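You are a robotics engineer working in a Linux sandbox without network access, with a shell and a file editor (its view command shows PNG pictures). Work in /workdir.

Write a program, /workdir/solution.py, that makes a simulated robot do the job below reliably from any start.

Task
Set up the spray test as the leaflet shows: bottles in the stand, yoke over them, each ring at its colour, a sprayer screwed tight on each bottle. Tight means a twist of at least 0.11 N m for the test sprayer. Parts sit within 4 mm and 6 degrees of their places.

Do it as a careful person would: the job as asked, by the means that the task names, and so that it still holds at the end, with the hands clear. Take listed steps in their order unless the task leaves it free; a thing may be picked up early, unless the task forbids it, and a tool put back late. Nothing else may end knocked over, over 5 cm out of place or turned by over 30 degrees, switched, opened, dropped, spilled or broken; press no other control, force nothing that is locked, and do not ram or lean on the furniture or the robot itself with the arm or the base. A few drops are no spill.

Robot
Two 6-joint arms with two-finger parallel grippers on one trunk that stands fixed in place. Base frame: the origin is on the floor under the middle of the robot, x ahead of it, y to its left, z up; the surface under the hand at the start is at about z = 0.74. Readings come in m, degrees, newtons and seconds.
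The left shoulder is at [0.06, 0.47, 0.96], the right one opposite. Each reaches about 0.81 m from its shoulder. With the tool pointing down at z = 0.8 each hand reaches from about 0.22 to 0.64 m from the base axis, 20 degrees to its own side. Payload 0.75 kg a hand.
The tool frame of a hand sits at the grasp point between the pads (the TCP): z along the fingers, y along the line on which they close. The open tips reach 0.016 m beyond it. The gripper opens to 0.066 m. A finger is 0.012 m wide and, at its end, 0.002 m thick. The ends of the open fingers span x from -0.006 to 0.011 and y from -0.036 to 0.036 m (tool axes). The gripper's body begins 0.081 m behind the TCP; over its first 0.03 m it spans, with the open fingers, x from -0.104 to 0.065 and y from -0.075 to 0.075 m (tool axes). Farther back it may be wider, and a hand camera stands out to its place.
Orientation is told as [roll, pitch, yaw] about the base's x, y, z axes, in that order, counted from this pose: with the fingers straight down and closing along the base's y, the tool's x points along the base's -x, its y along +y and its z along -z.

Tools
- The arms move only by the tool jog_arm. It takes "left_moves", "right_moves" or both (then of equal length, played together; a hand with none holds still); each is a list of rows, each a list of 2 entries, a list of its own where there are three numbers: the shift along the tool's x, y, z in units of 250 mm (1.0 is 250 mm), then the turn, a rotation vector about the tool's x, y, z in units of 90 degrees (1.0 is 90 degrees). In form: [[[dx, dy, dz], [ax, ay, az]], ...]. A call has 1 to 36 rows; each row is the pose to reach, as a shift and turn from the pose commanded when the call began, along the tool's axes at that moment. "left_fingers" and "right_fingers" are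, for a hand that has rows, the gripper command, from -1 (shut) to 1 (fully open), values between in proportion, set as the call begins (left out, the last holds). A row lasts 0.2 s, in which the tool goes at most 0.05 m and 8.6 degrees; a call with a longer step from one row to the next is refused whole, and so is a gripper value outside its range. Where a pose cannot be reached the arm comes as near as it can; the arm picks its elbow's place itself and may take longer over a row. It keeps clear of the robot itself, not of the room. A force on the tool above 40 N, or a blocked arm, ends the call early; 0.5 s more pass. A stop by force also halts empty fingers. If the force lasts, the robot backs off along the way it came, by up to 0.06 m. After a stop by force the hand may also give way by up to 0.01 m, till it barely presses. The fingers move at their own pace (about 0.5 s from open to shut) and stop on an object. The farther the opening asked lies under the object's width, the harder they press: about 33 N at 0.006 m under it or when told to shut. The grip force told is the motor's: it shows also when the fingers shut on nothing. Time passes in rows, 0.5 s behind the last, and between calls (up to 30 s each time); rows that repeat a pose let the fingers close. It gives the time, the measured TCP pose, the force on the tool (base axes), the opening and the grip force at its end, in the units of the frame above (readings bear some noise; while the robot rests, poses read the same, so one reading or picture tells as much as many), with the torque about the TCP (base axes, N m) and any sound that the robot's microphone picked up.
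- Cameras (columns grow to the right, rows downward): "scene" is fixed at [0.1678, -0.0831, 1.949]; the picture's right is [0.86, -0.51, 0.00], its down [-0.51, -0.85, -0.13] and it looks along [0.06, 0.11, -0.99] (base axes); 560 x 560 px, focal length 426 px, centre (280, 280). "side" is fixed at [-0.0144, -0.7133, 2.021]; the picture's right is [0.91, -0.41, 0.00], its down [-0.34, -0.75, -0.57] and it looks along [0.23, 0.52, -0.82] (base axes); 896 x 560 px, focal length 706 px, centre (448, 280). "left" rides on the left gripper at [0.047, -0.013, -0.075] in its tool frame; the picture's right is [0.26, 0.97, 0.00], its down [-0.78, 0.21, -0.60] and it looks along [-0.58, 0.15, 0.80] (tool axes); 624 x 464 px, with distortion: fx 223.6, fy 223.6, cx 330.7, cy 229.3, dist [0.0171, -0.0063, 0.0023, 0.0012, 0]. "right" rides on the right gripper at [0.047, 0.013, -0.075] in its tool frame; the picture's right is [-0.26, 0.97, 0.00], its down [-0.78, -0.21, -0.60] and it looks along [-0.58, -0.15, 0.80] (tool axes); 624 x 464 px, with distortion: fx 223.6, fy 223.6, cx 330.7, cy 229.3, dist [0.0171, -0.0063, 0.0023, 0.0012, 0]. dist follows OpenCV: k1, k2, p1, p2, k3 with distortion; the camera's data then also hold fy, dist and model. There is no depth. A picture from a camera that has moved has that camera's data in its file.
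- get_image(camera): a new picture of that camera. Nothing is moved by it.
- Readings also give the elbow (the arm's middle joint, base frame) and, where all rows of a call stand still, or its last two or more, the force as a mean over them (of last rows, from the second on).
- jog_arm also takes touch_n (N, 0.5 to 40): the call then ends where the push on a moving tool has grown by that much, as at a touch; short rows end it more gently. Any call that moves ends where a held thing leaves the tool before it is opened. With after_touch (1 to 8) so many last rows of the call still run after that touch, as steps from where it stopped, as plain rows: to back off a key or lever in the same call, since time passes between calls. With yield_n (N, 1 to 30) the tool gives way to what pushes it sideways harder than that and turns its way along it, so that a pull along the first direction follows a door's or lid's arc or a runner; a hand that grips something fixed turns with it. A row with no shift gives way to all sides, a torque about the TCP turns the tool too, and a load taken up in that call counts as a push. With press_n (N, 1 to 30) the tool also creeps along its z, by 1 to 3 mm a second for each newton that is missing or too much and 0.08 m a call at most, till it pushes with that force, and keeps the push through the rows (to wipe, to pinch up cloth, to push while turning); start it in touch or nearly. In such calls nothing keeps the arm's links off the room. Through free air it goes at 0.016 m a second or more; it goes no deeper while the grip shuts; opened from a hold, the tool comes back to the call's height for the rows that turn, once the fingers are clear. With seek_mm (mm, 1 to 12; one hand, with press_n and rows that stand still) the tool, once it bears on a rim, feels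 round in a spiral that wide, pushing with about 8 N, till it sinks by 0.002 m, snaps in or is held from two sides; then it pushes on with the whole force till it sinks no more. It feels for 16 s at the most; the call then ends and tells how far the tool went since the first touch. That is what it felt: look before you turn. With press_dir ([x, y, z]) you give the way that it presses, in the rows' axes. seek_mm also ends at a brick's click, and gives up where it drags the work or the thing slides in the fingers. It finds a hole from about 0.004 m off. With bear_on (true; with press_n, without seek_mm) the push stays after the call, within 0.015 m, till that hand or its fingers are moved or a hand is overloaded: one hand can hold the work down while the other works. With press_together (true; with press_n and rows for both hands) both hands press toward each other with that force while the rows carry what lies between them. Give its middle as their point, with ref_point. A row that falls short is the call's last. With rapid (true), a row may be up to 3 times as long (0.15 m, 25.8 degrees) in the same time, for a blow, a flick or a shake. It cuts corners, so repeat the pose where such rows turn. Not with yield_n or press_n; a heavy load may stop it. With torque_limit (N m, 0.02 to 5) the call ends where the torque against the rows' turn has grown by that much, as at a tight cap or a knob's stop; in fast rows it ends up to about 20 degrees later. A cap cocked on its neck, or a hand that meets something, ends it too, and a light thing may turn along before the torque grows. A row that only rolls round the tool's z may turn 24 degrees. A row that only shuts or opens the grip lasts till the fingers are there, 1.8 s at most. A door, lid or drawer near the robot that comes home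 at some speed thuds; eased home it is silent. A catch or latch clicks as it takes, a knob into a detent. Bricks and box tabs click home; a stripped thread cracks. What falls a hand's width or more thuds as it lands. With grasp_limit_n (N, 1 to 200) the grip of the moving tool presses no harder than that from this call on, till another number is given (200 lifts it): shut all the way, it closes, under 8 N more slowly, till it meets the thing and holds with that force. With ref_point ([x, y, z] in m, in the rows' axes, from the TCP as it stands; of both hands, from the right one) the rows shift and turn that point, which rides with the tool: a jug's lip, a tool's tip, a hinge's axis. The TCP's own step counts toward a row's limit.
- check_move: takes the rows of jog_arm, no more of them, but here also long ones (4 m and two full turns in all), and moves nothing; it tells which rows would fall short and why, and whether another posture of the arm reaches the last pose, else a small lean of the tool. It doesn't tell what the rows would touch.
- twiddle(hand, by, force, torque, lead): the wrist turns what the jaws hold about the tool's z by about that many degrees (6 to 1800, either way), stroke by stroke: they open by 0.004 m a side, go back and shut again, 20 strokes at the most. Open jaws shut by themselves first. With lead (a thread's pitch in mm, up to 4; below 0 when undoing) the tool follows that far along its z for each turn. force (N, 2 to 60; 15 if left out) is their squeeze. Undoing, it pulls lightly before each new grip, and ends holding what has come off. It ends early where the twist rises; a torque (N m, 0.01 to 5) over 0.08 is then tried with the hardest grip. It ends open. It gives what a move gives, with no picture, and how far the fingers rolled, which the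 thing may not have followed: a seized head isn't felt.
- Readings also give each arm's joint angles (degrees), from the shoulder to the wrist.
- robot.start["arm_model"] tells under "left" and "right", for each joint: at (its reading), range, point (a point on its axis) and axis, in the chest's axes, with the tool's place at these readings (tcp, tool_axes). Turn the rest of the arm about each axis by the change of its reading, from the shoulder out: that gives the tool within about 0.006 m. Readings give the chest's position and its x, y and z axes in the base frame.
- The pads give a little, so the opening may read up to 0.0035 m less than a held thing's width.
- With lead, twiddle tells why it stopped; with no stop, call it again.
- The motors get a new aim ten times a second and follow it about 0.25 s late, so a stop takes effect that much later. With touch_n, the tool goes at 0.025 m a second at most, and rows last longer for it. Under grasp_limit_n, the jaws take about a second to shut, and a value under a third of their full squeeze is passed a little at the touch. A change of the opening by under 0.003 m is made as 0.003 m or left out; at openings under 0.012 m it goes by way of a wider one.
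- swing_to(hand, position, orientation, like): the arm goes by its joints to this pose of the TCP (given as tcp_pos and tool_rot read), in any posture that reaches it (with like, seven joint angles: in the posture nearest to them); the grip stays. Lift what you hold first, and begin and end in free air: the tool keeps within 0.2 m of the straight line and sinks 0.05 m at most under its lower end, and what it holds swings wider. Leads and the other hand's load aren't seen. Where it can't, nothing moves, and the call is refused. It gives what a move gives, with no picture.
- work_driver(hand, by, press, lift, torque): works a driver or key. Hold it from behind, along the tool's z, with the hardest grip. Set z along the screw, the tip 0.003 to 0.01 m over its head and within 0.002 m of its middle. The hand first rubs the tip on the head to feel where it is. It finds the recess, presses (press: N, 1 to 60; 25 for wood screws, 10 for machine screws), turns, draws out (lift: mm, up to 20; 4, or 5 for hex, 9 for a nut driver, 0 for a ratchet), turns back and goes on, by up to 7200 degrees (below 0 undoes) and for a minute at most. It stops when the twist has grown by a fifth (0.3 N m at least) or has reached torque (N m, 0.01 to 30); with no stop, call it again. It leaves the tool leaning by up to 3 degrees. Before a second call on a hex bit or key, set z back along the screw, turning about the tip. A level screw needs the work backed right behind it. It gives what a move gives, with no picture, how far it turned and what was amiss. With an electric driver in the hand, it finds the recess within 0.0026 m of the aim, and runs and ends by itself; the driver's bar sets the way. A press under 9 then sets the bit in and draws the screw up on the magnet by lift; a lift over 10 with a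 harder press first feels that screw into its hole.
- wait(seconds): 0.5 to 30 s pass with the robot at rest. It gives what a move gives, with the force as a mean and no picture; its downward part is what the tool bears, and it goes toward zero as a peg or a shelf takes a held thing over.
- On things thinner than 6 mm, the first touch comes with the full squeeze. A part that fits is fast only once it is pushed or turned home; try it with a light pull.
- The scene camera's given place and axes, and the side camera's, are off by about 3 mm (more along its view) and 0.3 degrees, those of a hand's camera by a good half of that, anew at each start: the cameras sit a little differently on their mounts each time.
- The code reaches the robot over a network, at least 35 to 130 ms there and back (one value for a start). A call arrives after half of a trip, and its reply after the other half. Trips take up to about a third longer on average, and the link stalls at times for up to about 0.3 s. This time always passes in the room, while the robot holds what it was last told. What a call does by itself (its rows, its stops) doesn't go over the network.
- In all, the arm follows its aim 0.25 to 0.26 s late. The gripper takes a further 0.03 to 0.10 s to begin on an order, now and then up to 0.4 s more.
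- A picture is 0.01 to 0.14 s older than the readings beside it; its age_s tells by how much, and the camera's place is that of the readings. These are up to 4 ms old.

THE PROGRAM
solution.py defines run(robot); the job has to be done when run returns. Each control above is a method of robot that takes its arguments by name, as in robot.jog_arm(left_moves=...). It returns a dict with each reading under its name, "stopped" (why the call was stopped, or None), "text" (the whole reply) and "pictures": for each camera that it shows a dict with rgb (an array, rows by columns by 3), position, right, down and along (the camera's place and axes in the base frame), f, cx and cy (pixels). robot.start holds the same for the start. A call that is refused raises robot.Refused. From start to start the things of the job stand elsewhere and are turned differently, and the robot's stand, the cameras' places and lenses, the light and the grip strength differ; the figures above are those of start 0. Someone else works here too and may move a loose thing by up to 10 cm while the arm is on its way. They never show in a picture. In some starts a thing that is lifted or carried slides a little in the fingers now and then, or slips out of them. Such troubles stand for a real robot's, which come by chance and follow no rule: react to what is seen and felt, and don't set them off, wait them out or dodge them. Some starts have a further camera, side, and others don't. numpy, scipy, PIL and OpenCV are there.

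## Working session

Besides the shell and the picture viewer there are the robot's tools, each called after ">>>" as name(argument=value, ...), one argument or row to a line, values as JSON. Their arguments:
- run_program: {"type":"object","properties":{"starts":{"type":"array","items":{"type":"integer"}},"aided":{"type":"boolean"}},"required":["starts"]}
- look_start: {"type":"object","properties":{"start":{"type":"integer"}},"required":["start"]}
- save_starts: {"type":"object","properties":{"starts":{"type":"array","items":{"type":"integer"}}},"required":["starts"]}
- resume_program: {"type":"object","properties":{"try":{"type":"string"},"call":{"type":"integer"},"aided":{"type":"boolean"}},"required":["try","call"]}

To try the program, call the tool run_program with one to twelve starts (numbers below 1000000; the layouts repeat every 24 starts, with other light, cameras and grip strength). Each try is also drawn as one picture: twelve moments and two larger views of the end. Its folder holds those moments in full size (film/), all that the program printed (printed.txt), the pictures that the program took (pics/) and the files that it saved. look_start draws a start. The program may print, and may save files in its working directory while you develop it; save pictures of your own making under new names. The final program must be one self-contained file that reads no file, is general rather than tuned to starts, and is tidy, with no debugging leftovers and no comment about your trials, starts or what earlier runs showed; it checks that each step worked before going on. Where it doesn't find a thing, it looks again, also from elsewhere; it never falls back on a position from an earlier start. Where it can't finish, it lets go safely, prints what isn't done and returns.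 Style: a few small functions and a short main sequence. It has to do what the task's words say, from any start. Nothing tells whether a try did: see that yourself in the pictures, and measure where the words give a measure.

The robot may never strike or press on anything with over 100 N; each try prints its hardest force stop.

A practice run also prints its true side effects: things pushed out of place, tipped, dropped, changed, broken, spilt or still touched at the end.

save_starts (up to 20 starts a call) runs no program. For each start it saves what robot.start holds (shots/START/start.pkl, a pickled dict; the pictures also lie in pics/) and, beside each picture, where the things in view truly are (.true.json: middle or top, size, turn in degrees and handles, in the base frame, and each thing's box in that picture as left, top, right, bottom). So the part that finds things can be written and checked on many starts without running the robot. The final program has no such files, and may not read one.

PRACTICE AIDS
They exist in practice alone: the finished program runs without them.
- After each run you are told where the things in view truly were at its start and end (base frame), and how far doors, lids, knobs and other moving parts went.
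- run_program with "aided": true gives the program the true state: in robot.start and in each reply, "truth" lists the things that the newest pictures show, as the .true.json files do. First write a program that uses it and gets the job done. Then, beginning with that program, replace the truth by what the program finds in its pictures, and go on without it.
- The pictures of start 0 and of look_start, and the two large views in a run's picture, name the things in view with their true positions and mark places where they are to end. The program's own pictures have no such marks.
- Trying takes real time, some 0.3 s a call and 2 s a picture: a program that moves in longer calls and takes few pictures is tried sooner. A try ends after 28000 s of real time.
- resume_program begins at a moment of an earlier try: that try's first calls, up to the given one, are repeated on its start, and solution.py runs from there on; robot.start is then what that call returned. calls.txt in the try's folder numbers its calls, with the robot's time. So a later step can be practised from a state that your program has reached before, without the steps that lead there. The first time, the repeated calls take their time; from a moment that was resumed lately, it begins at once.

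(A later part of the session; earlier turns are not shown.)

```bash
cd /workdir; cat src/a_core.py src/b_shapes.py
```

```text
import itertools
from contextlib import suppress
from functools import lru_cache

import cv2
import numpy as np
from scipy.spatial import cKDTree
from scipy.spatial.transform import Rotation

cv2.setNumThreads(1)
rad, deg, norm, inv = np.radians, np.degrees, np.linalg.norm, np.linalg.inv
X, Z = np.eye(3)[::2]
TABLE = 0.74
rng = np.random.default_rng(1)


class Setback(Exception):
    """A step did not go as planned; the parts have to be looked at anew."""


# ---------------------------------------------------------------- poses (4 x 4 matrices, or stacks of them)

def pose(p=(0, 0, 0), R=np.eye(3)):
    M = np.zeros(np.broadcast_shapes(np.shape(p)[:-1], np.shape(R)[:-2]) + (4, 4))
    M[..., :3, :3], M[..., :3, 3], M[..., 3, 3] = R, p, 1
    return M


def shift(x=0.0, y=0.0, z=0.0):
    return pose(np.stack(np.broadcast_arrays(x, y, z), -1))


def turn(axis, angle):
    """Pose that turns by angle (rad) about the axis 0, 1 or 2."""
    M = pose(np.zeros(np.shape(angle) + (3,)))
    i, j = (axis + 1) % 3, (axis + 2) % 3
    M[..., i, i] = M[..., j, j] = np.cos(angle)
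    M[..., j, i] = np.sin(angle)
    M[..., i, j] = -M[..., j, i]
    return M


def gap(A, B):
    """Shift and rotation vector, in the room's axes, that take pose A to pose B."""
    R = B[..., :3, :3] @ A[..., :3, :3].swapaxes(-1, -2)
    return np.concatenate([B[..., :3, 3] - A[..., :3, 3], Rotation.from_matrix(R).as_rotvec()], -1)


def nudge(M, v):
    """The pose M shifted and turned about its own origin, in the room's axes."""
    return pose(M[..., :3, 3] + v[..., :3], Rotation.from_rotvec(v[..., 3:]).as_matrix() @ M[..., :3, :3])


def carry(M, points):
    offset = M[..., None, :3, 3] if M.ndim > 2 else M[:3, 3]
    return np.asarray(points) @ M[..., :3, :3].swapaxes(-1, -2) + offset


def unit(v):
    return v / (norm(v, axis=-1, keepdims=True) + 1e-12)


def wrap(angle, period=2 * np.pi):
    return (angle + period / 2) % period - period / 2


def heading(M):
    return np.arctan2(M[..., 1, 0], M[..., 0, 0])


def lean(M):
    return np.arccos(np.clip(M[..., 2, 2], -1, 1))


def grid(*axes):
    """Every combination of the given values, as one flat array for each axis."""
    return [a.ravel() for a in np.meshgrid(*axes, indexing='ij')]


DOWN = turn(1, np.pi)


def hand_pose(p, yaw=0.0, tilt=0.0):
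    """Tool pose at p: fingers down, then tipped by tilt toward the direction yaw."""
    return pose(p) @ turn(2, yaw) @ turn(1, -tilt) @ DOWN


# ---------------------------------------------------------------- kinematics of the right arm; the left is its mirror image

SHOULDER = np.array([0.06, -0.47, 0.96])
UPPER_ARM, CROOK, FOREARM, HAND = 0.30585, rad(11.227), 0.3, 0.1997
LIMITS = rad([[-95, 120], [-85, 66], [28, 168], [-165, 165], [12, 119], [-168, 168]])
AXES = (2, 1, 1, 0, 1, 0)
LINKS = (pose(SHOULDER), pose(), turn(1, CROOK) @ shift(z=UPPER_ARM) @ turn(1, -CROOK - np.pi / 2), shift(FOREARM), pose(), pose())
FLANGE = shift(HAND) @ turn(1, np.pi / 2)


def chain(q):
    """The six joint frames and the tool frame."""
    M, frames = pose(), []
    for link, axis, angle in zip(LINKS, AXES, np.moveaxis(q, -1, 0)):
        M = M @ link @ turn(axis, angle)
        frames.append(M)
    return np.array(frames + [M @ FLANGE])


def posture(M):
    """Joint angles for a tool pose, with the elbow up and the wrist bent forward; NaN where out of reach."""
    R = M[..., :3, :3] @ FLANGE[:3, :3].T
    x, y, z = np.moveaxis(M[..., :3, 3] - R[..., 0] * HAND - SHOULDER, -1, 0)
    cosine = (x * x + y * y + z * z - UPPER_ARM ** 2 - FOREARM ** 2) / (2 * UPPER_ARM * FOREARM)
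    bend, waist = np.arccos(np.where(np.abs(cosine) < 1, cosine, np.nan)), np.arctan2(y, x)
    upper = np.arctan2(np.hypot(x, y), z) - np.arctan2(FOREARM * np.sin(bend), UPPER_ARM + FOREARM * np.cos(bend))
    W = (turn(1, np.pi / 2 - upper - bend) @ turn(2, -waist))[..., :3, :3] @ R
    return np.stack([waist, upper - CROOK, bend + CROOK, np.arctan2(W[..., 1, 0], -W[..., 2, 0]),
                     np.arccos(np.clip(W[..., 0, 0], -1, 1)), np.arctan2(W[..., 0, 1], W[..., 0, 2])], -1)


def friction_band(q):
    """Middle and half width of the band in which sag and friction leave each joint, counted from its command."""
    frames = chain(q)
    upper, fore = np.sin(q[1] + CROOK), np.cos(q[1] + q[2] - np.pi / 2)
    along = frames[6, :3, 2]
    out = along @ frames[0, :3, 0]
    roll, pitch = (np.cross(along, -Z) @ frames[k, :3, AXES[k]] for k in (3, 4))
    rising = np.array([-0.22, -0.28 + 0.42 * upper + 0.21 * fore + 0.15 * out, -0.97 + 0.9 * fore,
                       -0.16 + 0.75 * roll, -0.21 + 0.3 * pitch, -0.33])
    falling = np.array([0.18, 1.55 + 1.74 * upper + 0.1 * fore + 0.12 * out, 0.23 + 0.63 * fore,
                        0.13 + 0.75 * roll, 0.21 + 0.3 * pitch, 0.2])
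    return rad(rising + falling) / 2, rad(falling - rising) / 2
from a_core import *


# ---------------------------------------------------------------- shapes (written in mm)

def outline(a, b, r, z=0.0, n=6):
    """Rectangle of half sides a and b with corners of radius r at height z; a circle where a = b = r."""
    t = (np.arange(4 * n) + 0.5) * np.pi / 2 / n
    corners = np.c_[np.cos(t), np.sin(t)]
    return np.c_[np.sign(corners) * [a - r, b - r] + corners * r * 2 / (1 + np.cos(t[0])), z + 0 * t]


def lathe(*profile, at=(0, 0), n=6):
    return np.array([outline(r, r, r, z, n) for r, z in profile]) + [*at, 0]


def box(a, b, low, high, at=(0, 0)):
    return np.array([outline(a, b, 0, z, 1) for z in (low, high)]) + [*at, 0]


def bar(*sections):
    """Solid through rectangles, each given by (x, z) of two opposite sides and its half width."""
    return np.array([[(x0, -w, z0), (x0, w, z0), (x1, w, z1), (x1, -w, z1)] for x0, z0, x1, z1, w in sections], float)


def skin(rings):
    """Outward-facing triangles of the solid that runs through these outlines."""
    a, b = rings[:-1], np.roll(rings, -1, 1)[:-1]
    c, d = np.roll(rings, -1, 1)[1:], rings[1:]
    faces = [np.stack(f, -2).reshape(-1, 3, 3) for f in ((a, b, c), (a, c, d))]
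    if not np.allclose(rings[0], rings[-1]):
        faces += [np.stack(np.broadcast_arrays(r[0], r[1:-1], r[2:]), 1) for r in (rings[0][::-1], rings[-1])]
    faces = np.concatenate(faces)
    return faces if np.linalg.det(faces).sum() > 0 else faces[:, ::-1]


def normals(faces):
    return np.cross(faces[:, 1] - faces[:, 0], faces[:, 2] - faces[:, 0])


def spread_along(a, b, step):
    n = max(1, round(norm(b - a) / step))
    return a + (b - a) * ((np.arange(n) + 0.5) / n)[:, None]


def sprinkle(faces, step):
    """Evenly spread points on triangles."""
    area = norm(normals(faces), axis=1) / 2
    n = int(6 * area.sum() / step ** 2) + 8
    k = rng.choice(len(faces), n, p=area / area.sum())
    points = np.einsum('nk,nkd->nd', rng.dirichlet([1, 1, 1], n), faces[k])
    return points[np.unique(np.floor(points / step + 0.5) @ [1, 1e3, 1e6], return_index=True)[1]]


class Shape:
    """Coloured solids, with lines and coloured spots drawn on their upper faces; a spot of no colour is a hole."""

    def __init__(self, solids, lines=(), spots=(), step=0.004):
        self.solids = [skin(rings / 1000) for rings, _ in solids]
        self.faces = np.concatenate(self.solids)
        self.corners = np.unique(self.faces.reshape(-1, 3), axis=0)
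        rows = [row for faces in self.solids for row in self.folds(faces, 0.7 * step)]
        for line, drawn in [*((line, True) for line in lines), *spots]:
            for a, b in zip(line / 1000, np.roll(line / 1000, -1, 0)):
                wall = Z if drawn else np.cross(Z, unit(b - a))
                rows += [(p, unit(b - a), Z, wall, X * bool(drawn)) for p in spread_along(a, b, 0.7 * step)]
        self.edges = rng.permutation(np.array(rows))
        patches = [sprinkle(faces, step) for faces in self.solids]
        self.points = np.concatenate(patches)
        self.colours = np.repeat([colour for _, colour in solids], [len(patch) for patch in patches]).astype('U8')
        for rim, colour in spots:
            self.colours[self.within(rim)] = colour
        self.cut([rim for rim, colour in spots if not colour])
        self.middle = (self.corners.min(0) + self.corners.max(0)) / 2
        self.radius = norm(self.corners - self.middle, axis=1).max()
        self.palette = sorted(set(self.colours) - {''})
        groups = [rng.permutation(self.points[self.colours == colour]) for colour in self.palette]
        sizes = np.sqrt([len(group) for group in groups])
        groups = [group[:int(130 * size / sizes.sum())] for group, size in zip(groups, sizes)] or [np.zeros((0, 3))]
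        self.probes = np.concatenate(groups), np.repeat(np.arange(len(groups)), [len(group) for group in groups])

    def within(self, rim):
        return np.all(np.cross(np.roll(rim, -1, 0) - rim, self.points[:, None] * 1000 - rim)[..., 2] > 0, 1)

    def cut(self, rims):
        for rim in rims:
            outside = ~self.within(rim)
            self.points, self.colours = self.points[outside], self.colours[outside]

    @staticmethod
    def folds(faces, step):
        """Points on the edges: place, direction, both faces' normals, and X where the edge is sharp."""
        sides = {}
        for face, normal in zip(faces.round(7), unit(normals(faces))):
            for a, b in zip(face, np.roll(face, 1, 0)):
                sides.setdefault(frozenset((tuple(a), tuple(b))), []).append(normal)
        for ends, pair in sides.items():
            if len(ends) == len(pair) == 2 and pair[0] @ pair[1] < 0.997:
                a, b = np.array(sorted(ends))
                for p in spread_along(a, b, step):
                    yield p, unit(b - a), *pair, X * (pair[0] @ pair[1] < 0.6)


LANES = {'blue': (54, 54), 'red': (54, -54), 'green': (-54, 54), 'yellow': (-54, -54)}

STAND = Shape([(box(86, 112, 8, 34), 'grey'), (box(86, 132, 0, 8), 'dark')]
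              + [(lathe((9, 34), (9, 93.3), (r, 93.3), (r, 106), at=(0, y), n=3), '') for r, y in ((3.7, 100), (5.6, -100))],
              [outline(23, 23, 0, 32, 1) + [x, y, 0] for x, y in LANES.values()])
STAND.cut([outline(25, 25, 0, 0, 1) + [x, y, 0] for x, y in LANES.values()])
RACK = Shape([(box(22, 115, 106, 112), ''), (box(26, 135, 0, 8), 'dark')] + [(box(22, 3, 8, 106, (0, y)), '') for y in (112, -112)])
RACK.cut([outline(8, 8, 8) + [0, y, 0] for y in (-84, -28, 28, 84)])
LEAFLET = Shape([(bar((-95.5, 0, -93, 0, 210), (54, 265, 56, 264, 210)), 'pale'), (box(95, 210, 0, 1), '')], step=0.008)
BOTTLE = Shape([(np.array([*(outline(a, a, r, z) for a, r, z in ((20.8, 7, 0), (22, 7, 3), (22, 7, 70), (19.9, 9, 76))),
                           *lathe((13.35, 81.5), (13.25, 110), (12.35, 111.5), (12.35, 114))]), 'pale')], [outline(10.3, 10.3, 10.3, 114)])
YOKE = Shape([(box(81.8, 111.7, 0, 6), 'dark'), (lathe((6, 6), (6, 18), (10, 18), (10, 38), (8.3, 40), n=4), '')],
             spots=[(outline(r, r, r, 6) + [0, y, 0], '') for r, y in ((5.2, 100), (6.9, -100))]
             + [(outline(15.2, 15.2, 15.2, 6) + [x, y, 0], '') for x, y in LANES.values()]
             + [(outline(9.8, 9.8, 9.8, 6) + [x, np.sign(y) * 92.3, 0], colour) for colour, (x, y) in LANES.items()])
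RINGS = {colour: Shape([(lathe((18.3, 0), (18.3, 9.9), (14.5, 9.9), (14.5, 0), (18.3, 0)), colour)], step=0.003) for colour in LANES}
SPRAYER = Shape([(bar(*((x, low, x, high, w) for x, low, high, w in (
    (-30.6, 43.7, 44.3, 10.4), (-27.2, 34.7, 60.4, 12), (-23.8, 25.4, 62, 12.7), (-18.4, 25.2, 64.6, 13.6), (-6, 24.4, 62, 13.8),
    (9.8, 25.6, 58.6, 13.5), (21, 31.3, 56.2, 11.7), (29, 34, 54.7, 10.3)))), 'white'),
    (lathe((15.7, 0), (15.7, 15.8), (9.2, 15.8), (9.2, 24.5)), 'white'),
    (lathe((2, -95), (2, 0), n=2), 'white'),
    (np.array([outline(9.1, 9.1, 4.1, x, 2) for x in (31, 44)])[..., ::-1] + [0, 0, 43.8], 'purple'),
    (bar((19.7, 29, 25.4, 31, 7.3), (23.9, 17, 29, 19, 7.3), (29.8, 8, 33.3, 11, 7.3), (35.5, 2.3, 40.6, 3.7, 7.3)), 'purple')], step=0.003)
FINGER = Shape([(np.array([[(x0, y0, z), (x1, y0, z), (x1, y1, z), (x0, y1, z)] for z, x0, x1, y0, y1 in (
    (16, -5, 10, -1, 4), (0, -9, 12, 0, 10), (-25, -19, 19, 2, 23), (-58, -31, 31, 4, 31), (-77, -32, 32, 4, 31))], float), '')], step=0.03)
PALM = Shape([(box(33, 78, -112, -79, (-2, 0)), ''), (box(34, 32, -215, -112), ''), (box(44, 24, -145, -98, (-75, 0)), ''),
              (box(22, 28, -135, -92, (52, 0)), '')], step=0.03)
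LIMB = Shape([(box(45, 55, -30, 330), '')], step=0.05)
PLATFORM = Shape([(box(210, 606, 767, 830, (-33, 0)), '')], step=0.1)
```

```bash
cd /workdir; cat src/c_vision.py
```

```text
from b_shapes import *


# ---------------------------------------------------------------- pictures

# Bounds on log(red / green), log(green / blue) and log brightness, each counted from the table top's.
COLOURS = {'purple': ((-0.12, -3, -3), (0.12, -0.42, 1)), 'blue': ((-2, -3, -3), (-0.13, -0.36, 1)),
           'green': ((-3, -0.05, -3), (-0.22, 2, 1)), 'red': ((0.18, -0.4, -3), (3, 0.2, 1)),
           'yellow': ((-0.15, 0.2, -3), (0.22, 3, 1)), 'pale': ((-0.11, -0.18, -0.7), (-0.015, -0.05, 1)),
           'white': ((-0.13, -0.36, -0.7), (-0.03, -0.14, 1)), 'grey': ((-0.17, -0.32, -0.5), (-0.06, -0.15, 0.15)),
           'dark': ((-0.17, -0.32, -3), (-0.03, -0.1, -0.42))}
DULL = ('pale', 'white', 'grey', 'dark')
FAR = 9999


class Thing:
    def __init__(self, name, shape, place=None):
        self.name, self.shape, self.pose, self.last, self.share = name, shape, place, place, 0.0
        self.turned, self.tight = 0.0, False
        self.spots, self.shunts = np.zeros((0, 4, 4)), 0

    def points(self):
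        return carry(self.pose, self.shape.points)

    def middle(self):
        return carry(self.pose, self.shape.middle)

    def forget(self):
        if self.pose is not None:
            self.pose, self.last = None, self.pose


def cast(faces, points):
    """For points in a camera's frame, the share of the way to each at which the first face is met."""
    faces = faces[np.linalg.det(faces) < -1e-16]
    if not len(faces):
        return np.full(len(points), np.inf)
    planes, nearness = np.float32(inv(faces).transpose(2, 1, 0)), []
    for batch in np.array_split(np.float32(points), len(points) * len(faces) // 200000 + 1):
        a, b, c = batch @ planes
        nearness.append(np.where(np.minimum(np.minimum(a, b), c) >= 0, a + b + c, 0).max(1))
    return 1 / np.concatenate(nearness).clip(1e-9)


def camera_pose(picture):
    axes = np.transpose([picture[k] for k in ('right', 'down', 'along')])
    return pose(picture['position'], Rotation.from_matrix(axes).as_matrix())


@lru_cache(8)
def edge_tensor(view):
    """Products of the changes in lightness and colour along both axes, taken in linear light, where blur does not shift an edge."""
    light = cv2.GaussianBlur(cv2.cvtColor(np.float32(np.linspace(0, 1, 256) ** 2.2)[view.rgb], cv2.COLOR_RGB2XYZ), (0, 0), 0.65)
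    gain = (cv2.GaussianBlur(light, (0, 0), 3) + 0.008) ** (-2 / 3) / 3
    to_lab = np.float32([[0, 116, 0], [763, -750, 0], [0, 300, -292]])
    gx, gy = (cv2.transform(cv2.Scharr(light, -1, *d, scale=1 / 32) * gain, to_lab) for d in ((1, 0), (0, 1)))
    return cv2.merge([cv2.transform(a * b, np.ones((1, 3))) for a, b in ((gx, gx), (gx, gy), (gy, gy))])


class View:
    """A picture, the place it was taken from, and the parts of the robot that stand in it."""

    def __init__(self, picture, place, table=None):
        self.pose, self.screens = place, []
        self.f, self.centre = picture['f'], np.array([picture['cx'], picture['cy']]) - 0.5
        self.rgb = picture['rgb']
        self.size = np.array(self.rgb.shape[1::-1])
        if picture.get('dist') is not None:
            K = np.array([[self.f, 0, self.centre[0]], [0, self.f, self.centre[1]], [0, 0, 1]])
            maps = cv2.initUndistortRectifyMap(K, np.array(picture['dist']), None, K, self.size, cv2.CV_32FC2)
            self.rgb = cv2.remap(self.rgb, *maps, cv2.INTER_CUBIC, borderMode=cv2.BORDER_REPLICATE)
        soft = cv2.GaussianBlur(self.rgb.astype(np.float32), (0, 0), 0.65)[::2, ::2]
        r, g, b = np.log(soft + 6).transpose(2, 0, 1)
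        self.tint = np.float16([r - g, g - b, (r + g + b) / 3]).transpose(1, 2, 0)
        self.glare = soft.min(2) > 238
        self.table = self.table_tint() if table is None else table
        self.depths = {}

    def table_tint(self):
        x, y = grid(np.arange(0.25, 0.7, 0.01), np.arange(-0.5, 0.5, 0.01))
        pixels = self.pixels(self.local(np.c_[x, y, TABLE + 0 * x]))
        tint = np.float32(self.tint[tuple((pixels[self.inside(pixels)] / 2).astype(int).T[::-1])])
        warm = (tint[:, 1] > np.percentile(tint[:, 1], 90) - 0.06) & (tint[:, 2] > np.percentile(tint[:, 2], 90) - 0.5)
        return np.median(tint[warm], 0)

    def local(self, points):
        return carry(inv(self.pose), points)

    def pixels(self, local):
        return local[..., :2] * (self.f / np.maximum(local[..., 2:], 1e-4)) + self.centre

    def rays(self, pixels):
        return np.c_[(pixels - self.centre) / self.f, np.ones(len(pixels))]

    def inside(self, pixels, border=5):
        return np.all((pixels > border) & (pixels < self.size - 1 - border), -1)

    def hidden(self, points, things, slack=0.003):
        """Which points lie behind one of these things or a part of the robot."""
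        local = self.local(points)
        distance = norm(local, axis=1)
        hidden = np.zeros(len(points), bool)
        for thing in [*self.screens, *things]:
            M = inv(self.pose) @ thing.pose
            middle, radius = carry(M, thing.shape.middle), thing.shape.radius
            near = ~hidden & (norm(np.cross(local, middle), axis=1) < radius * distance) & (norm(middle) - radius < distance)
            if near.any():
                hidden[near] = cast(carry(M, thing.shape.faces), local[near]) < 1 - slack / distance[near]
        return hidden

    def depth(self, thing):
        """Window of the half-size picture that a thing takes up, and its depth there in mm."""
        M = inv(self.pose) @ thing.pose
        if id(thing) not in self.depths or np.abs(self.depths[id(thing)][0] - M).max() > 1e-3:
            depth = np.full(self.tint.shape[:2], FAR, np.uint16)
            for faces in (carry(M, faces) for faces in thing.shape.solids):
                pixels = self.pixels(faces.reshape(-1, 3)) / 2
                (u0, v0), (u1, v1) = np.clip([pixels.min(0), pixels.max(0) + 2], 0, depth.shape[::-1]).astype(int)
                if faces[..., 2].max() > 0 and u1 > u0 and v1 > v0:
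                    v, u = grid(np.arange(v0, v1), np.arange(u0, u1))
                    depth[v, u] = np.minimum(depth[v, u], 1000 * cast(faces, self.rays(np.c_[u, v] * 2.0)))
            u, v, w, h = cv2.boundingRect((depth < FAR).astype(np.uint8))
            self.depths[id(thing)] = M, np.s_[v:v + h, u:u + w], depth[v:v + h, u:u + w].copy()
        return self.depths[id(thing)][1:]

    def evidence(self, colours, known):
        """Maps of how far each pixel speaks for each colour (%), leaving aside what the known things explain, and of their depth."""
        maps, tint = [], np.float32(self.tint - self.table)
        for colour in colours:
            low, high = np.float32(COLOURS[colour])
            margin = np.minimum(tint - low, high - tint) / np.float32([0.02, 0.03, 0.15] if colour in DULL else [0.05, 0.1, 0.2])
            maps.append(np.where(self.glare & (colour in ('pale', 'white')), 0.6, margin.min(2).clip(-0.6, 1)))
        nearest = np.full(self.tint.shape[:2], FAR, np.uint16)
        explained = np.zeros(np.shape(maps), np.uint8)
        for thing in [*self.screens, *known]:
            window, depth = self.depth(thing)
            nearest[window] = np.minimum(nearest[window], depth)
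            for colour, mask in zip(colours, explained):
                if colour in DULL or colour in thing.shape.palette or thing.shape is LEAFLET:
                    mask[window] |= depth < FAR
        maps = np.where([cv2.dilate(mask, None) for mask in explained], np.minimum(maps, 0.2), maps)
        return np.int8(100 * maps), nearest

    def edges(self, thing, others, most=350, framed=True):
        """Points and directions of the thing's edges that can be seen from here, in its own frame."""
        p, along, first, second, sharp = thing.shape.edges.transpose(1, 0, 2)
        sight = carry(inv(thing.pose), self.pose[:3, 3]) - p
        first, second = (first * sight).sum(1) > 0, (second * sight).sum(1) > 0
        k = np.flatnonzero((first != second) | (first & (sharp[:, 0] > 0)))[:3 * most]
        k = k[np.abs((unit(sight[k]) * along[k]).sum(1)) < 0.97]
        k = k[self.inside(self.pixels(self.local(carry(thing.pose, p[k]))))] if framed else k
        k = k[~self.hidden(carry(thing.pose, p[k]), [thing, *others])][:most]
        return p[k], along[k]

    def across(self, place, points, along):
        """Pixels of edge points, the direction across each edge, and how a shift in the room moves it that way."""
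        local = self.local(carry(place, points))
        pixels = self.pixels(local)
        d = unit(self.pixels(self.local(carry(place, points + 1e-4 * along))) - pixels)
        n = np.c_[-d[:, 1], d[:, 0]]
        z = local[:, 2:].clip(1e-3)
        return pixels, n, (np.c_[n, -(n * local[:, :2] / z).sum(1)] * self.f / z) @ self.pose[:3, :3].T

    def match(self, pixels, n, reach):
        """How far along n the likeliest edge of the picture lies from each pixel, and how clear it is (0 to 1)."""
        s = np.arange(-np.ceil(2.5 * reach + 1), np.ceil(2.5 * reach + 1) + 0.1, 0.5)
        samples = (pixels[:, None] + s[:, None] * n[:, None]).astype(np.float32)
        xx, xy, yy = cv2.remap(edge_tensor(self), samples, None, cv2.INTER_CUBIC).transpose(2, 0, 1)
        square = (xx * n[:, :1] ** 2 + 2 * xy * n[:, :1] * n[:, 1:] + yy * n[:, 1:] ** 2).clip(0)
        g = np.sqrt(square)
        clear = (g - np.sqrt((xx + yy - square).clip(0)) - 0.3).clip(0)
        clear = (clear / (clear + 1.5))[:, 1:-1] * (g[:, 1:-1] >= np.maximum(g[:, :-2], g[:, 2:]))
        i, k = np.arange(len(n)), (clear * np.exp(-0.5 * (s[1:-1] / reach) ** 2)).argmax(1)
        a, b, c = g[i, k], g[i, k + 1], g[i, k + 2]
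        return s[k + 1] + 0.25 * (a - c) / np.minimum(a - 2 * b + c, -1e-6) * (clear[i, k] > 0), clear[i, k]

    def pull(self, place, edges, reach):
        """How a thing's pose would have to change to fit the picture: Jacobian, misses and weights."""
        pixels, n, lever = self.across(place, *edges)
        return np.c_[lever, np.cross(edges[0] @ place[:3, :3].T, lever)], *self.match(pixels, n, reach)


# ---------------------------------------------------------------- fitting shapes to pictures

def spread(mm, degrees):
    """Uncertainty of a pose: mm along and degrees about three axes, each one number or three."""
    return np.r_[np.broadcast_to(mm, 3) / 1000, rad(np.broadcast_to(degrees, 3))]


FREE = spread(30, 30)
STANDING = spread((30, 30, 0.3), (0.2, 0.2, 30))


class Fit:
    """Moves a thing till its edges lie on those in the views, keeping within doubt (told in a frame) of where it was.
    It may begin from another pose than that."""

    def __init__(self, thing, views, others, doubt=FREE, frame=None, reaches=(4, 3, 2, 1.5, 1, 1), begin=None):
        start, root = thing.pose, np.eye(6)
        if frame is not None:
            root[:3, 3:] = np.cross(np.eye(3), start[:3, 3] - frame[:3, 3])
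            root = np.kron(np.eye(2), frame[:3, :3].T) @ root
        prior = root.T / doubt ** 2 @ root
        thing.pose = self.pose = start if begin is None else begin
        self.share, self.count, self.merit, self.information = 0.0, 0, 0.0, np.zeros((6, 6))
        for k, reach in enumerate(reaches):
            if k % 2 == 0:
                seen = [(view, edges) for view in views for edges in [view.edges(thing, others)] if len(edges[0]) > 8]
            if not seen:
                return
            J, miss, clear = (np.concatenate(a) for a in zip(*(view.pull(thing.pose, edges, reach) for view, edges in seen)))
            step, offset = np.zeros(6), gap(start, thing.pose)
            for _ in range(4):
                weighted = J.T * clear / 4 / (1 + ((miss - J @ step) / reach) ** 2) ** 2
                step = np.linalg.solve(weighted @ J + prior, weighted @ miss - prior @ offset)
            thing.pose = self.pose = nudge(thing.pose, step)
        found = (clear > 0.2) & (np.abs(miss - J @ step) < np.maximum(0.9, 0.0006 * norm(J[:, :3], axis=1)))
        self.share, self.count, self.information = found.mean(), len(found), weighted @ J
        self.merit = found.sum() / (len(found) + 20) - 0.004 * (offset + step) @ prior @ (offset + step)


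def scattered(place, doubt, frame, n):
    """Random poses within doubt (told in a frame) of a place."""
    return frame @ nudge(pose(), rng.normal(size=(n, 6)) * doubt) @ inv(frame) @ place


def likeliest(shape, place, view, others, doubt, frame):
    """The best fit of a shape to one view within doubt of a place. Unless the first one is plain, many more are tried."""
    best = Fit(Thing('', shape, place), [view], others, doubt, frame, (5, 4, 3, 2, 1.5, 1.5))
    for k, begin in enumerate(scattered(place, doubt, frame, 50)):
        if best.count < 70 or best.share > (0.82 if k < 20 else 0.68):
            break
        fit = Fit(Thing('', shape, place), [view], others, doubt, frame, (12, 8, 6, 4, 3, 2, 1.5, 1.5), begin)
        best = fit if fit.merit > best.merit + 0.01 else best
    return best


class Search:
    """Finds a shape in several views by its colours."""

    def __init__(self, shape, views, known):
        self.shape, self.views, self.known = shape, views, known
        self.maps = [view.evidence(shape.palette, known) for view in views]

    def votes(self, points, colours):
        """Sum over the views of what speaks for these colours at these points, and the number of views that see each."""
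        total, count = np.zeros((2, *points.shape[:-1]), np.float32)
        for view, (maps, nearest) in zip(self.views, self.maps):
            M = np.float32(np.array([[view.f / 2, 0, view.centre[0] / 2 + 0.5], [0, view.f / 2, view.centre[1] / 2 + 0.5], [0, 0, 1]])
                           @ inv(view.pose)[:3])
            u, v, z = (M[:, :3] @ np.float32(points).reshape(-1, 3).T + M[:, 3:]).reshape(3, *total.shape)
            z = np.maximum(z, 1e-3)
            u, v, (h, w) = u / z, v / z, nearest.shape
            seen = (u > 0) & (u < w) & (v > 0) & (v < h)
            index = (v.astype(np.int32) * w + u.astype(np.int32)) * seen
            seen &= 1000 * z - 4.5 < nearest.take(index)
            total += maps.take(index + colours * (h * w)) * seen
            count += seen
        return total / 100, count

    def score(self, poses):
        points, colours = self.shape.probes
        batches = np.array_split(poses, len(poses) // 500 + 1)
        return np.concatenate([self.votes(carry(M, points), colours)[0].mean(1) for M in batches])

    def agreement(self, place):
        """Mean evidence for the shape at this place (-0.6 to 1), and from how many views it is seen on average."""
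        total, count = self.votes(carry(place, self.shape.probes[0]), self.shape.probes[1])
        return total.sum() / max(count.sum(), 1), count.mean()

    def climb(self, poses, doubt, keep=5):
        """The best few of these poses, each improved by ever smaller random steps."""
        points, best = self.shape.probes[0], []
        ranked = poses[np.argsort(-self.score(poses))[:300]]
        while len(ranked) and len(best) < keep:
            best.append(ranked[0] @ pose(self.shape.middle))
            ranked = ranked[norm(carry(ranked, points) - carry(ranked[0], points), axis=2).mean(1) > 0.4 * self.shape.radius]
        best = np.array(best)
        for size in np.geomspace(1, 0.12, 9):
            steps = rng.normal(0, size, (len(best), 70, 6)) * doubt
            steps[:, 0] = 0
            tries = nudge(np.repeat(best, 70, 0), steps.reshape(-1, 6))
            scores = self.score(tries @ pose(-self.shape.middle)).reshape(-1, 70)
            best = tries[scores.argmax(1) + 70 * np.arange(len(best))]
        return best @ pose(-self.shape.middle)

    def best(self, poses, doubt, frame=None):
        """The one of these poses that fits best by edges and colours once it is fitted, as a thing."""
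        found = []
        for place in poses:
            thing = Thing('', self.shape, place)
            thing.share = Fit(thing, self.views, self.known, doubt, frame, (5, 4, 3, 2, 1.5, 1)).share
            found.append((thing, thing.share + 0.3 * self.agreement(thing.pose)[0]))
        return max(found, key=lambda row: row[1])[0]


class OutlineSearch(Search):
    """Finds a large shape by its edges, too; from the typical pose it shows about the same ones."""

    def __init__(self, shape, views, known, typical):
        super().__init__(shape, views, known)
        self.fields = []
        for view in views:
            xx, xy, yy = edge_tensor(view).transpose(2, 0, 1)
            field = cv2.GaussianBlur(np.dstack([xx - yy, 2 * xy]) / (xx + yy + 9)[..., None], (0, 0), 1.8)
            self.fields.append((field.view(np.complex64)[..., 0], *view.edges(Thing('', shape, typical), [], 110, False)))

    def score(self, poses):
        total = 0.15 * super().score(poses)
        for view, (field, points, along) in zip(self.views, self.fields):
            for batch in np.array_split(np.arange(len(poses)), len(poses) // 500 + 1):
                a, b = (view.pixels(view.local(carry(poses[batch], p))) for p in (points, points + 0.001 * along))
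                u, v = np.moveaxis(np.clip(a + 0.5, 0, view.size - 1).astype(int), 2, 0)
                total[batch] -= ((field[v, u] * (unit(b - a) @ [1, -1j]) ** 2).real * view.inside(a)).sum(1) / 110
        return total
```

```bash
cd /workdir; cat src/d_arm.py src/e_cell.py
```

```text
from c_vision import *


# ---------------------------------------------------------------- arms

OPEN = 0.066
PARKED = rad([-65, -20, 105, 0, 92, 0])
ARM_DOUBT = np.r_[rad([0.8, 0.8, 0.8, 2, 2, 2]), spread(10, (0.5, 0.5, 1)), spread(1.8, 0.2)]


def hand_balls():
    """Balls (x, y, z, radius) that cover one finger, counted from its inner face, and those that cover the rest of the hand."""
    layers = ((14, -4, 9, 0, 3), (10, -5, 9, 0.3, 4.5), (5, -7, 10, 0.8, 7), (-2, -9, 11, 1.5, 10), (-12, -13, 14, 2.3, 15),
              (-25, -18, 18, 3.4, 22), (-42, -25, 24, 5, 28), (-62, -32, 32, 6, 29))
    finger = [(x, y0 + r, z, r) for z, x0, x1, y0, y1 in layers for r in [(y1 - y0) / 2]
              for x in np.linspace(x0 + r, x1 - r, max(2, int((x1 - x0) / (1.6 * r))))]
    body = [(x, y, -93, 19) for y in np.linspace(-60, 60, 7) for x in (-14, 12)]
    body += [(x, side * y, z, r) for x, y, z, r in ((50, 13, -83, 15), (48, 8, -105, 20), (-80, 12, -118, 22), (-97, 12, -120, 22))
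             for side in (1, -1)]
    body += [(-22, 0, -112, 24), (5, 0, -118, 26), (0, 0, -145, 28), (-55, 0, -122, 20)]
    return np.array(finger) / 1000, np.array(body) / 1000


FINGER_BALLS, BODY_BALLS = hand_balls()


def gripper_balls(width):
    finger = FINGER_BALLS + [0, width / 2, 0, 0]
    return np.concatenate([BODY_BALLS, finger, finger * [1, -1, 1, 1]])


def finger_poses(width):
    return [np.diag([1.0, side, 1, 1]) @ shift(y=width / 2) for side in (1, -1)]


class Arm:
    """One arm. Poses are true ones: errors holds what its joints, its base and its camera are off by."""

    def __init__(self, robot, side):
        self.robot, self.side = robot, side
        self.flip = np.diag([1.0, -1 if side == 'left' else 1, 1, 1])
        self.errors, self.bias = np.zeros(18), np.zeros((2, 6))
        self.load = self.hold = self.grasp = self.origin = None
        self.read(robot.start)
        self.mount = inv(self.nominal(self.q)) @ camera_pose(robot.start['pictures'][side])
        self.goal, self.aim, self.sure = self.q, self.nominal(self.q), False

    def parked(self):
        return np.abs(self.goal - PARKED).max() < 0.1

    def nominal(self, q):
        return self.flip @ chain(q)[6] @ self.flip

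    def base(self, errors=None):
        return nudge(pose(), (self.errors if errors is None else errors)[6:12])

    def frames(self, q, errors=None):
        errors = self.errors if errors is None else errors
        return self.base(errors) @ self.flip @ chain(q + errors[:6]) @ self.flip

    def tool(self, q=None):
        return self.frames(self.q if q is None else q)[6]

    def camera(self, q, errors=None):
        return self.frames(q, errors)[6] @ nudge(self.mount, (self.errors if errors is None else errors)[12:])

    def solve(self, M, slack=0.0):
        """Joint readings at which the tool has this pose; NaN where there are none within slack of the limits."""
        q = posture(self.flip @ inv(self.base()) @ M @ self.flip) - self.errors[:6]
        return np.where(np.all((q > LIMITS[:, 0] - slack) & (q < LIMITS[:, 1] + slack), -1, keepdims=True), q, np.nan)

    def body(self, q, width):
        """The arm as things that hide others in a picture."""
        F = self.frames(q)
        fingers = [Thing('finger', FINGER, F[6] @ M) for M in finger_poses(width)]
        return fingers + [Thing('palm', PALM, F[6]), Thing('upper arm', LIMB, F[1] @ turn(1, CROOK)),
                          Thing('forearm', LIMB, F[2] @ turn(1, np.pi / 2))]

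    def track(self, M):
        """Refines the joint readings, which are told coarsely, with the tool pose as read."""
        F, weights = chain(self.q), np.array([10, 10, 10, 1, 1, 1])
        axes = F[np.arange(6), :3, AXES]
        J = np.c_[np.cross(axes, F[6, :3, 3] - F[:6, :3, 3]), axes] * weights
        self.q = self.q + np.linalg.solve(J @ J.T + 0.5 * np.eye(6), J @ (gap(F[6], self.flip @ M @ self.flip) * weights))
        if self.load:
            self.load.pose = self.tool() @ inv(self.grasp)

    def read(self, reply):
        value = {key[len(self.side) + 1:]: v for key, v in reply.items() if key.startswith(self.side + '_')}
        self.q, self.width, self.force = rad(np.delete(value['joint angles'], 2)), value['gripper_width'], np.array(value['ft_force'])
        self.track(pose(value['tcp_pos'], Rotation.from_euler('xyz', value['tool_rot'], degrees=True).as_matrix()) @ DOWN)

    def command(self, q, way=0.0):
        """What to ask of the joints so that they come to q while turning the given ways (-1 to 1)."""
        middle, half = friction_band(q)
        return q - middle + way * half - (self.bias[0] * (1 + way) + self.bias[1] * (1 - way)) / 2

    def anchor(self):
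        """Commands the present pose outright, so that the shifts of later calls count from a known one."""
        q = self.command(self.q)
        M = self.nominal(q)
        try:
            self.read(self.robot.swing_to(hand=self.side, position=M[:3, 3].tolist(), like=np.insert(deg(q), 2, 0).tolist(),
                                          orientation=Rotation.from_matrix((M @ DOWN)[:3, :3]).as_euler('xyz', degrees=True).tolist()))
            self.aim, self.sure, self.goal = M, True, self.q
        except self.robot.Refused:
            pass

    def send(self, commands, **options):
        poses, last = [], self.aim
        for M in self.nominal(np.array(commands)):
            step = gap(last, M)
            n = int(max(norm(step[:3]) / 0.048, norm(step[3:]) / rad(8.4))) + 1
            poses, last = poses + [nudge(last, step * k / n) for k in range(1, n + 1)], M
        for i in range(0, len(poses), 36):
            rows = gap(pose(), inv(self.aim) @ poses[i:i + 36]).reshape(-1, 2, 3) / [[0.25], [np.pi / 2]]
            reply = self.robot.jog_arm(**{self.side + '_moves': rows.tolist()}, **options)
            self.read(reply)
            self.aim = poses[i:i + 36][-1]
            if reply['stopped'] or 'out of reach' in reply['text']:
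                self.aim, self.goal, self.sure = self.nominal(self.command(self.q)), self.q, False
                raise Setback(f'the {self.side} arm was stopped: {reply["stopped"] or "out of reach"}')

    def pace(self, path, speed):
        """Joint angles along a path, one set for each row, slowing down toward its end."""
        path = np.array([self.goal, *path])
        q = np.concatenate([np.linspace(a, b, 12, endpoint=False) for a, b in zip(path, path[1:])] + [path[-1:]])
        M = self.nominal(q)
        steps = gap(M[:-1], M[1:])
        s = np.r_[0, np.cumsum(np.maximum(norm(steps[:, :3], axis=1), norm(steps[:, 3:], axis=1) * 0.3) + 1e-9)]
        marks, step = [s[-1]], 0.0012
        while marks[-1] > step:
            marks.append(marks[-1] - step)
            step = min(step * 1.7, speed)
        return np.transpose([np.interp(marks[::-1], s, column) for column in q.T])

    def follow(self, path, speed=0.04, learn=0.25):
        """Goes along a path of joint angles, making up for sag and friction."""
        commands, last, way = [], self.q, np.zeros(6)
        for q in self.pace(path, speed):
            way, last = np.clip(way + (q - last) / rad(0.08), -1, 1), q
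            commands.append(self.command(q, way))
        self.goal = last
        self.send(commands + [commands[-1], self.command(last)])
        miss = np.clip(self.q - last, -rad(0.5), rad(0.5))
        self.bias += learn * miss * np.maximum([way, -way], 0)

    def line(self, target, speed=0.015, learn=0.25):
        """Moves the tool straight to a pose."""
        start = self.tool(self.goal)
        step = gap(start, target)
        n = int(max(norm(step[:3]) / 0.012, norm(step[3:]) / 0.08)) + 1
        path = self.solve(nudge(start, step * np.linspace(0, 1, n + 1)[1:, None]), rad(2.5))
        if np.isnan(path).any():
            raise Setback(f'the {self.side} arm cannot go straight there')
        self.follow(path, speed, learn)

    def miss(self):
        """Shift and turn that the tool is off its goal."""
        return gap(self.tool(self.goal), self.tool())

    def feel(self, target, stage=0.015):
        """Moves the tool straight to a pose in short stages; gives how far from it something held the tool back, else 0."""
        start = self.tool(self.goal)
        way = gap(start, target)
        n = int(norm(way[:3]) / stage) + 1
        for k in range(1, n + 1):
            self.line(nudge(start, way * k / n), 0.007, 0.0)
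            note('   feel miss', self.miss()[:3] * 1000, deg(self.miss()[3:]), 'force', self.force)
            if self.miss()[:3] @ unit(way[:3]) < -0.006:
                self.goal = self.q
                return norm(gap(self.tool(), target)[:3])
        return 0.0

    def grip(self, width):
        self.goal = self.q
        self.send([self.command(self.goal)] * 3, **{self.side + '_fingers': float(np.clip(2 * width / OPEN - 1, -1, 1))})


# ---------------------------------------------------------------- keeping clear

def travel(a, b):
    """About how far the arm's parts sweep between two sets of joint angles, in units of half a metre."""
    return norm((a - b) * [1, 1, 0.8, 0.45, 0.45, 0.3], axis=-1)


class Room:
    """Distances from an arm to the things on the table, the table itself, the robot and its other arm."""

    def __init__(self, arm, clouds, other):
        self.arm, self.cloud = arm, np.concatenate(clouds)
        self.tree = cKDTree(self.cloud, balanced_tree=False, compact_nodes=False)
        self.top = self.cloud[:, 2].max()
        self.other = cKDTree(np.concatenate([thing.points() for thing in other]))

    def distance(self, points):
        """From points to the things and the table; all that is beyond 0.08 m counts as that."""
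        distance = np.minimum(points[..., 2] - TABLE, 0.08)
        low = (points[..., 2] < self.top + 0.08) & (distance > 0)
        distance[low] = np.minimum(distance[low], self.tree.query(points[low], distance_upper_bound=0.08)[0])
        return distance

    def clearance(self, q, balls):
        """For each set of joint angles, the least room around the forearm and the balls that ride with the tool."""
        F = self.arm.frames(q)
        elbow, wrist = F[2, :, None, :3, 3], F[4, :, None, :3, 3]
        hand = carry(F[6], balls[:, :3])
        centres = np.concatenate([hand, elbow + (wrist - elbow) * np.linspace(0.2, 1.06, 7)[:, None]], 1)
        radii = np.r_[balls[:, 3], [0.047] * 7]
        x, y, z = np.moveaxis(carry(self.arm.flip @ inv(self.arm.base()), centres), -1, 0)
        platform = np.hypot((x - 0.177).clip(0), (z - 0.83).clip(0)) - 0.015
        trunk = np.hypot((np.hypot(x - SHOULDER[0], y - SHOULDER[1]) - 0.09).clip(0), (z - 1.02).clip(0))
        room = (np.minimum(np.minimum(platform, trunk), self.distance(centres)) - radii).min(1)
        for a, b, radius in ((elbow, wrist, 0.018), (F[1, :, None, :3, 3], elbow, 0.04)):
            t = (((hand - a) * (b - a)).sum(2, keepdims=True) / 0.09).clip(0, 1)
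            room = np.minimum(room, 10 * (norm(hand - a - t * (b - a), axis=2) - balls[:, 3] - radius).min(1))
        return np.minimum(room, self.other.query(centres[:, ::4], distance_upper_bound=0.2)[0].min(1) - 0.09)

    def route(self, target, balls):
        """Joint angles to pass through on a short, clear way to the target; None where there is none.
        Ways are grown from both ends till they meet, and may be the narrower the longer that takes."""
        arm, ends = self.arm, np.array([self.arm.goal, target])
        near, margin = self.clearance(ends, balls) - 0.002, 0.018

        def free(a, b):
            q = np.linspace(a, b, int(travel(a, b) / 0.016) + 2)[::-1]
            allowed = (near + 0.08 * travel(q[:, None], ends)).min(1).clip(None, margin)
            return all(np.all(self.clearance(q[part], balls) > allowed[part]) for part in (np.s_[::6], np.s_[:]))

        def shortened(way):
            k = next(k for k in range(len(way) - 1, 0, -1) if k == 1 or free(way[0], way[k]))
            return [way[0], *(shortened(way[k:]) if k < len(way) - 1 else way[-1:])]

        if free(*ends):
            return [target]
        trees, found = [[[q]] for q in ends], []
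        for k in range(1500):
            margin, own, far = max(0.018 - 2e-5 * k, 0.005), trees[k % 2], trees[1 - k % 2]
            way = max((own[i] for i in rng.integers(len(own), size=2)), key=lambda way: arm.tool(way[-1])[2, 3])
            if rng.random() < 0.65:
                q = arm.solve(nudge(arm.tool(way[-1]), rng.normal(size=6) * spread(35, rng.choice([0, 8])) + [0, 0, 0.03, 0, 0, 0]))
            else:
                q = np.clip(way[-1] + (ends[1 - k % 2] - way[-1]) * rng.random(6) + rng.normal([0, -0.2, 0, 0, 0, 0], 0.15), *LIMITS.T)
            if not np.isnan(q[0]) and free(way[-1], q):
                own.append([*way, q])
                rest = min(far, key=lambda rest: travel(rest[-1], q))
                if free(q, rest[-1]):
                    found.append(np.array(shortened([*way, q, *rest[::-1]][::1 - 2 * (k % 2)])))
            if len(found) > 5 or (found and k > 150):
                return min(found, key=lambda way: np.sum(travel(way[1:], way[:-1]) + 0.1))[1:]
from d_arm import *


# ---------------------------------------------------------------- what is known of the table

EASY = rad([20, 15, 85, 0, 85, 0])
SIGHT = turn(0, rad(-25))  # brings the middle of a hand camera's free field onto its axis


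class Cell:
    """The robot, the things as last seen, and the pictures taken since anything was moved."""

    def __init__(self, robot):
        self.robot = robot
        self.arms = [Arm(robot, 'left'), Arm(robot, 'right')]
        self.fixed = {name: camera_pose(p) for name, p in robot.start['pictures'].items() if name not in ('left', 'right')}
        self.tints, self.views, self.fixtures, self.parts = {}, [], [], []
        self.stand = self.leaflet = None
        self.unseen, self.mishaps = [], np.zeros((0, 4, 4))

    def cover(self, height):
        """Keeps the arms above this height while there may be things that are not known, and higher where the leaflet may be."""
        x, y = grid(np.arange(0.18, 0.9, 0.015), np.arange(-0.7, 0.7, 0.015))
        self.unseen = [np.c_[x, y, np.where((x < 0.56) | (self.leaflet in self.fixtures), height, 1.01)]]

    def things(self, but=()):
        return [thing for thing in self.fixtures + self.parts if thing not in but and thing.pose is not None]

    def over_table(self, points, margin):
        x, y, _ = np.moveaxis(points - self.stand.pose[:3, 3], -1, 0)
        return (x > margin - 0.19) & (x < 0.48 - margin) & (np.abs(y) < 0.6 - margin)

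    def wariness(self, tools):
        """A cost for each tool pose that is near those in which something went wrong."""
        near = np.abs(tools[:, None] - self.mishaps)[..., :3, :] < [0.3, 0.3, 0.3, 0.012]
        return 2.0 * near.all((2, 3)).sum(1)

    def room(self, arm, but=(), alone=False, coming=()):
        """The room around an arm, but for some things and with those to come; alone, the other arm counts as parked."""
        other = self.arms[arm is self.arms[0]]
        clouds = [thing.points() for thing in [*self.things([arm.load, *but]), *coming]]
        return Room(arm, clouds + self.unseen, other.body(PARKED if alone else other.q, OPEN))

    def picture(self, camera):
        """A new view from a fixed camera, given by its name, or from an arm's."""
        name = getattr(camera, 'side', camera)
        picture = self.robot.get_image(camera=name)['pictures'][name]
        if name != camera:
            camera.track(camera_pose(picture) @ inv(camera.mount))
        view = View(picture, self.fixed[name] if name == camera else camera.camera(camera.q), self.tints.get(name))
        view.camera, view.q, view.postures = camera, getattr(camera, 'q', None), [(arm.q, arm.width) for arm in self.arms]
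        self.views = self.views[-35:] + [self.screen(view)]
        return view

    def screen(self, view):
        """Tells a view where the robot stood in it."""
        bodies = [arm.body(*state) for arm, state in zip(self.arms, view.postures)]
        view.screens, view.depths = [Thing('platform', PLATFORM, pose()), *bodies[0], *bodies[1]], {}
        return view

    def go(self, arm, q):
        """Takes an arm to these joint angles by a clear way; the other one makes room first."""
        other = self.arms[arm is self.arms[0]]
        if np.isnan(q).any():
            raise Setback(f'the {arm.side} arm cannot reach there')
        if not other.parked() and q is not PARKED:
            self.go(other, PARKED)
        if not arm.sure:
            arm.anchor()
        path = self.room(arm).route(q, carried_balls(arm))
        if path is None:
            raise Setback(f'no clear way for the {arm.side} arm')
        for stop in path:
            arm.follow([stop], 0.028 if arm.load else 0.042)

    def park(self):
        for arm in self.arms:
            if not arm.parked():
                self.go(arm, PARKED)

    def overview(self):
        """Parks both arms and takes a picture with each fixed camera."""
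        self.park()
        return [self.picture(name) for name in self.fixed]


def thinned(shape):
    return shape.points[np.unique(np.floor(shape.points / 0.012) @ [1, 1e3, 1e6], return_index=True)[1]]


def carried_balls(arm):
    balls = gripper_balls(arm.width)
    if arm.load is None:
        return balls
    points = thinned(arm.load.shape)
    return np.r_[balls, np.c_[carry(inv(arm.grasp), points), np.full(len(points), 0.004)]]


def viewpoints(cell, arm, target, near, far, steep=(35, 88), n=1500):
    """Joint angles at which the arm's camera sees the target from between near and far, and the camera's places."""
    azimuth, roll = rng.uniform(-np.pi, np.pi, (2, n))
    cameras = (pose(target) @ turn(2, azimuth) @ turn(1, np.pi / 2 + rad(rng.uniform(*steep, n)))
               @ shift(z=-rng.uniform(near, far, n)) @ turn(2, roll) @ SIGHT)
    q = arm.solve(cameras @ inv(arm.mount))
    keep = np.flatnonzero(~np.isnan(q[:, 0]) & (np.abs(q[:, 3]) < 2) & (q[:, 4] < 1.9) & (q[:, 2] > 0.6))[:250]
    keep = keep[cell.room(arm).clearance(q[keep], gripper_balls(OPEN)) > 0.025] if len(keep) else keep
    return q[keep], cameras[keep, :3, 3]


def tour(cell, arm, stops):
    """Takes a picture at each of these joint angles, the nearest first."""
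    views, stops = [], list(stops)
    while stops:
        try:
            cell.go(arm, stops.pop(np.argmin(travel(np.array(stops), arm.goal))))
            views.append(cell.picture(arm))
        except Setback:
            pass
    return views


def find_upright(shape, views, known, middle, x, y, yaw):
    """Finds a large thing that stands on the table within x, y (m) and yaw (degrees) of the middle pose."""
    x, y, yaw = grid(np.arange(-x, x, 0.01), np.arange(-y, y, 0.01), rad(np.arange(-yaw, yaw + 1, 4)))
    search = OutlineSearch(shape, views, known, middle)
    return search.best(search.climb(middle @ shift(x, y) @ turn(2, yaw), spread((5, 5, 0), (0, 0, 2))), STANDING)


def find_fixtures(cell):
    """Finds the stand, the rack beside it and the leaflet with the fixed cameras. The stand then counts as exactly known."""
    views = cell.overview()
    cell.stand = find_upright(STAND, views, [], shift(0.43, 0, TABLE), 0.2, 0.3, 12)
    if cell.stand.share < 0.35:
        raise Setback('the stand is not to be seen')
    rack = Thing('rack', RACK, cell.stand.pose @ shift(0.03, -0.305))
    for name, view in zip(cell.fixed, views):
        seen = Thing('stand', STAND, cell.stand.pose)
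        Fit(seen, [view], [rack], spread((10, 10, 2), (0.1, 0.1, 0.5)), reaches=(6, 5, 4, 3, 2, 1.5, 1, 1))
        view.pose = cell.fixed[name] = cell.stand.pose @ inv(seen.pose) @ view.pose
        cell.tints[name] = view.table
    cell.fixtures = [cell.stand, rack]
    cell.leaflet = find_upright(LEAFLET, views, cell.fixtures, cell.stand.pose @ shift(0.29), 0.12, 0.25, 28)
    if cell.leaflet.share > 0.35:
        cell.fixtures.append(cell.leaflet)


def stand_sighting(cell, view, rough):
    """The stand's pose in the camera's frame and a square root of what that view tells of it."""
    seen, others = Thing('stand', STAND, cell.stand.pose), cell.things([cell.stand])
    if rough:
        turns = np.c_[np.zeros((600, 3)), rng.normal(0, rad(3), (600, 3))]
        poses = nudge(view.pose, turns) @ inv(view.pose) @ seen.pose
        search = OutlineSearch(STAND, [view], [], seen.pose)
        seen = search.best(search.climb(poses, spread(3, 1), 2), spread(12, 3))
    fit = Fit(seen, [view], others, spread(8, 2) if rough else spread(3, 0.6), reaches=(4, 3, 2, 1.5, 1, 1) if rough else (1.5, 1, 1))
    values, vectors = np.linalg.eigh(fit.information)
    return inv(view.pose) @ seen.pose, (vectors * np.sqrt(values.clip(0))).T * (fit.share > 0.45), fit.share


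def adjust(cell, arm, views, rough):
    """Sets the arm's errors so that all its views show the stand in one place. Gives the number of views that agree."""
    sightings, roots, shares = (np.array(a) for a in zip(*(stand_sighting(cell, view, rough) for view in views)))
    q = np.array([view.q for view in views])

    def misses(errors):
        return np.einsum('kij,kj->ki', roots, gap(cell.stand.pose, arm.camera(q, errors) @ sightings))

    for scale in (300, 30, 10, 4, 3, 3):
        miss = misses(arm.errors)
        weights = 1 / np.sqrt(1 + (miss ** 2).sum(1, keepdims=True) / scale ** 2)
        J = np.array([((misses(arm.errors + step * 1e-3) - miss) * weights).ravel() * 1e3 for step in np.diag(ARM_DOUBT)])
        arm.errors = arm.errors - ARM_DOUBT * np.linalg.solve(J @ J.T + np.eye(18), J @ (miss * weights).ravel() + arm.errors / ARM_DOUBT)
    for view in views:
        cell.screen(view).pose = arm.camera(view.q)
    note(arm.side, 'shares', shares, 'misses', norm(misses(arm.errors), axis=1))
    return np.sum((shares > 0.45) & (norm(misses(arm.errors), axis=1) < 5))


def calibrate(cell, arm):
    """Looks at the stand from many postures and learns where the hand truly is."""
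    views = []
    for count in (9, 5, 5):
        q, _ = viewpoints(cell, arm, carry(cell.stand.pose, [0, 0, 0.034]), 0.22, 0.36, n=5000)
        stops = [view.q for view in views] or [q[0]]
        while len(stops) < len(views) + count:
            stops.append(q[travel(q[:, None], np.array(stops)).min(1).argmax()])
        views += tour(cell, arm, stops[len(views):])
        cell.tints[arm.side] = np.median([view.table for view in views], 0)
        for view in views:
            view.table = cell.tints[arm.side]
        adjust(cell, arm, views, True)
        if adjust(cell, arm, views, False) >= 7:
            return
    raise Setback(f'the {arm.side} camera does not find the stand')


def sweep(cell, arm, targets, near=0.22, far=0.32):
    """Takes a picture of each of these points, each from as far as may be from where the pictures so far were taken."""
    stops, places = [], [view.pose[:3, 3] for view in cell.views] + [np.zeros(3)]
    for target in targets:
        q, cameras = viewpoints(cell, arm, target, near, far)
        if len(q):
            k = (norm(cameras[:, None] - places, axis=2).min(1).clip(0, 0.2) - 0.06 * travel(q, EASY)).argmax()
            stops, places = stops + [q[k]], places + [cameras[k]]
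    return tour(cell, arm, stops)


def table_spots(cell, arm, rows):
    """Points that cover the part of the table on an arm's side, in rows this far from the middle."""
    x, y = grid([0.28, 0.42, 0.56], np.multiply(rows, -arm.flip[1, 1]))
    return np.c_[x, y + cell.stand.pose[1, 3] / 2, np.full(len(x), TABLE + 0.03)]
```

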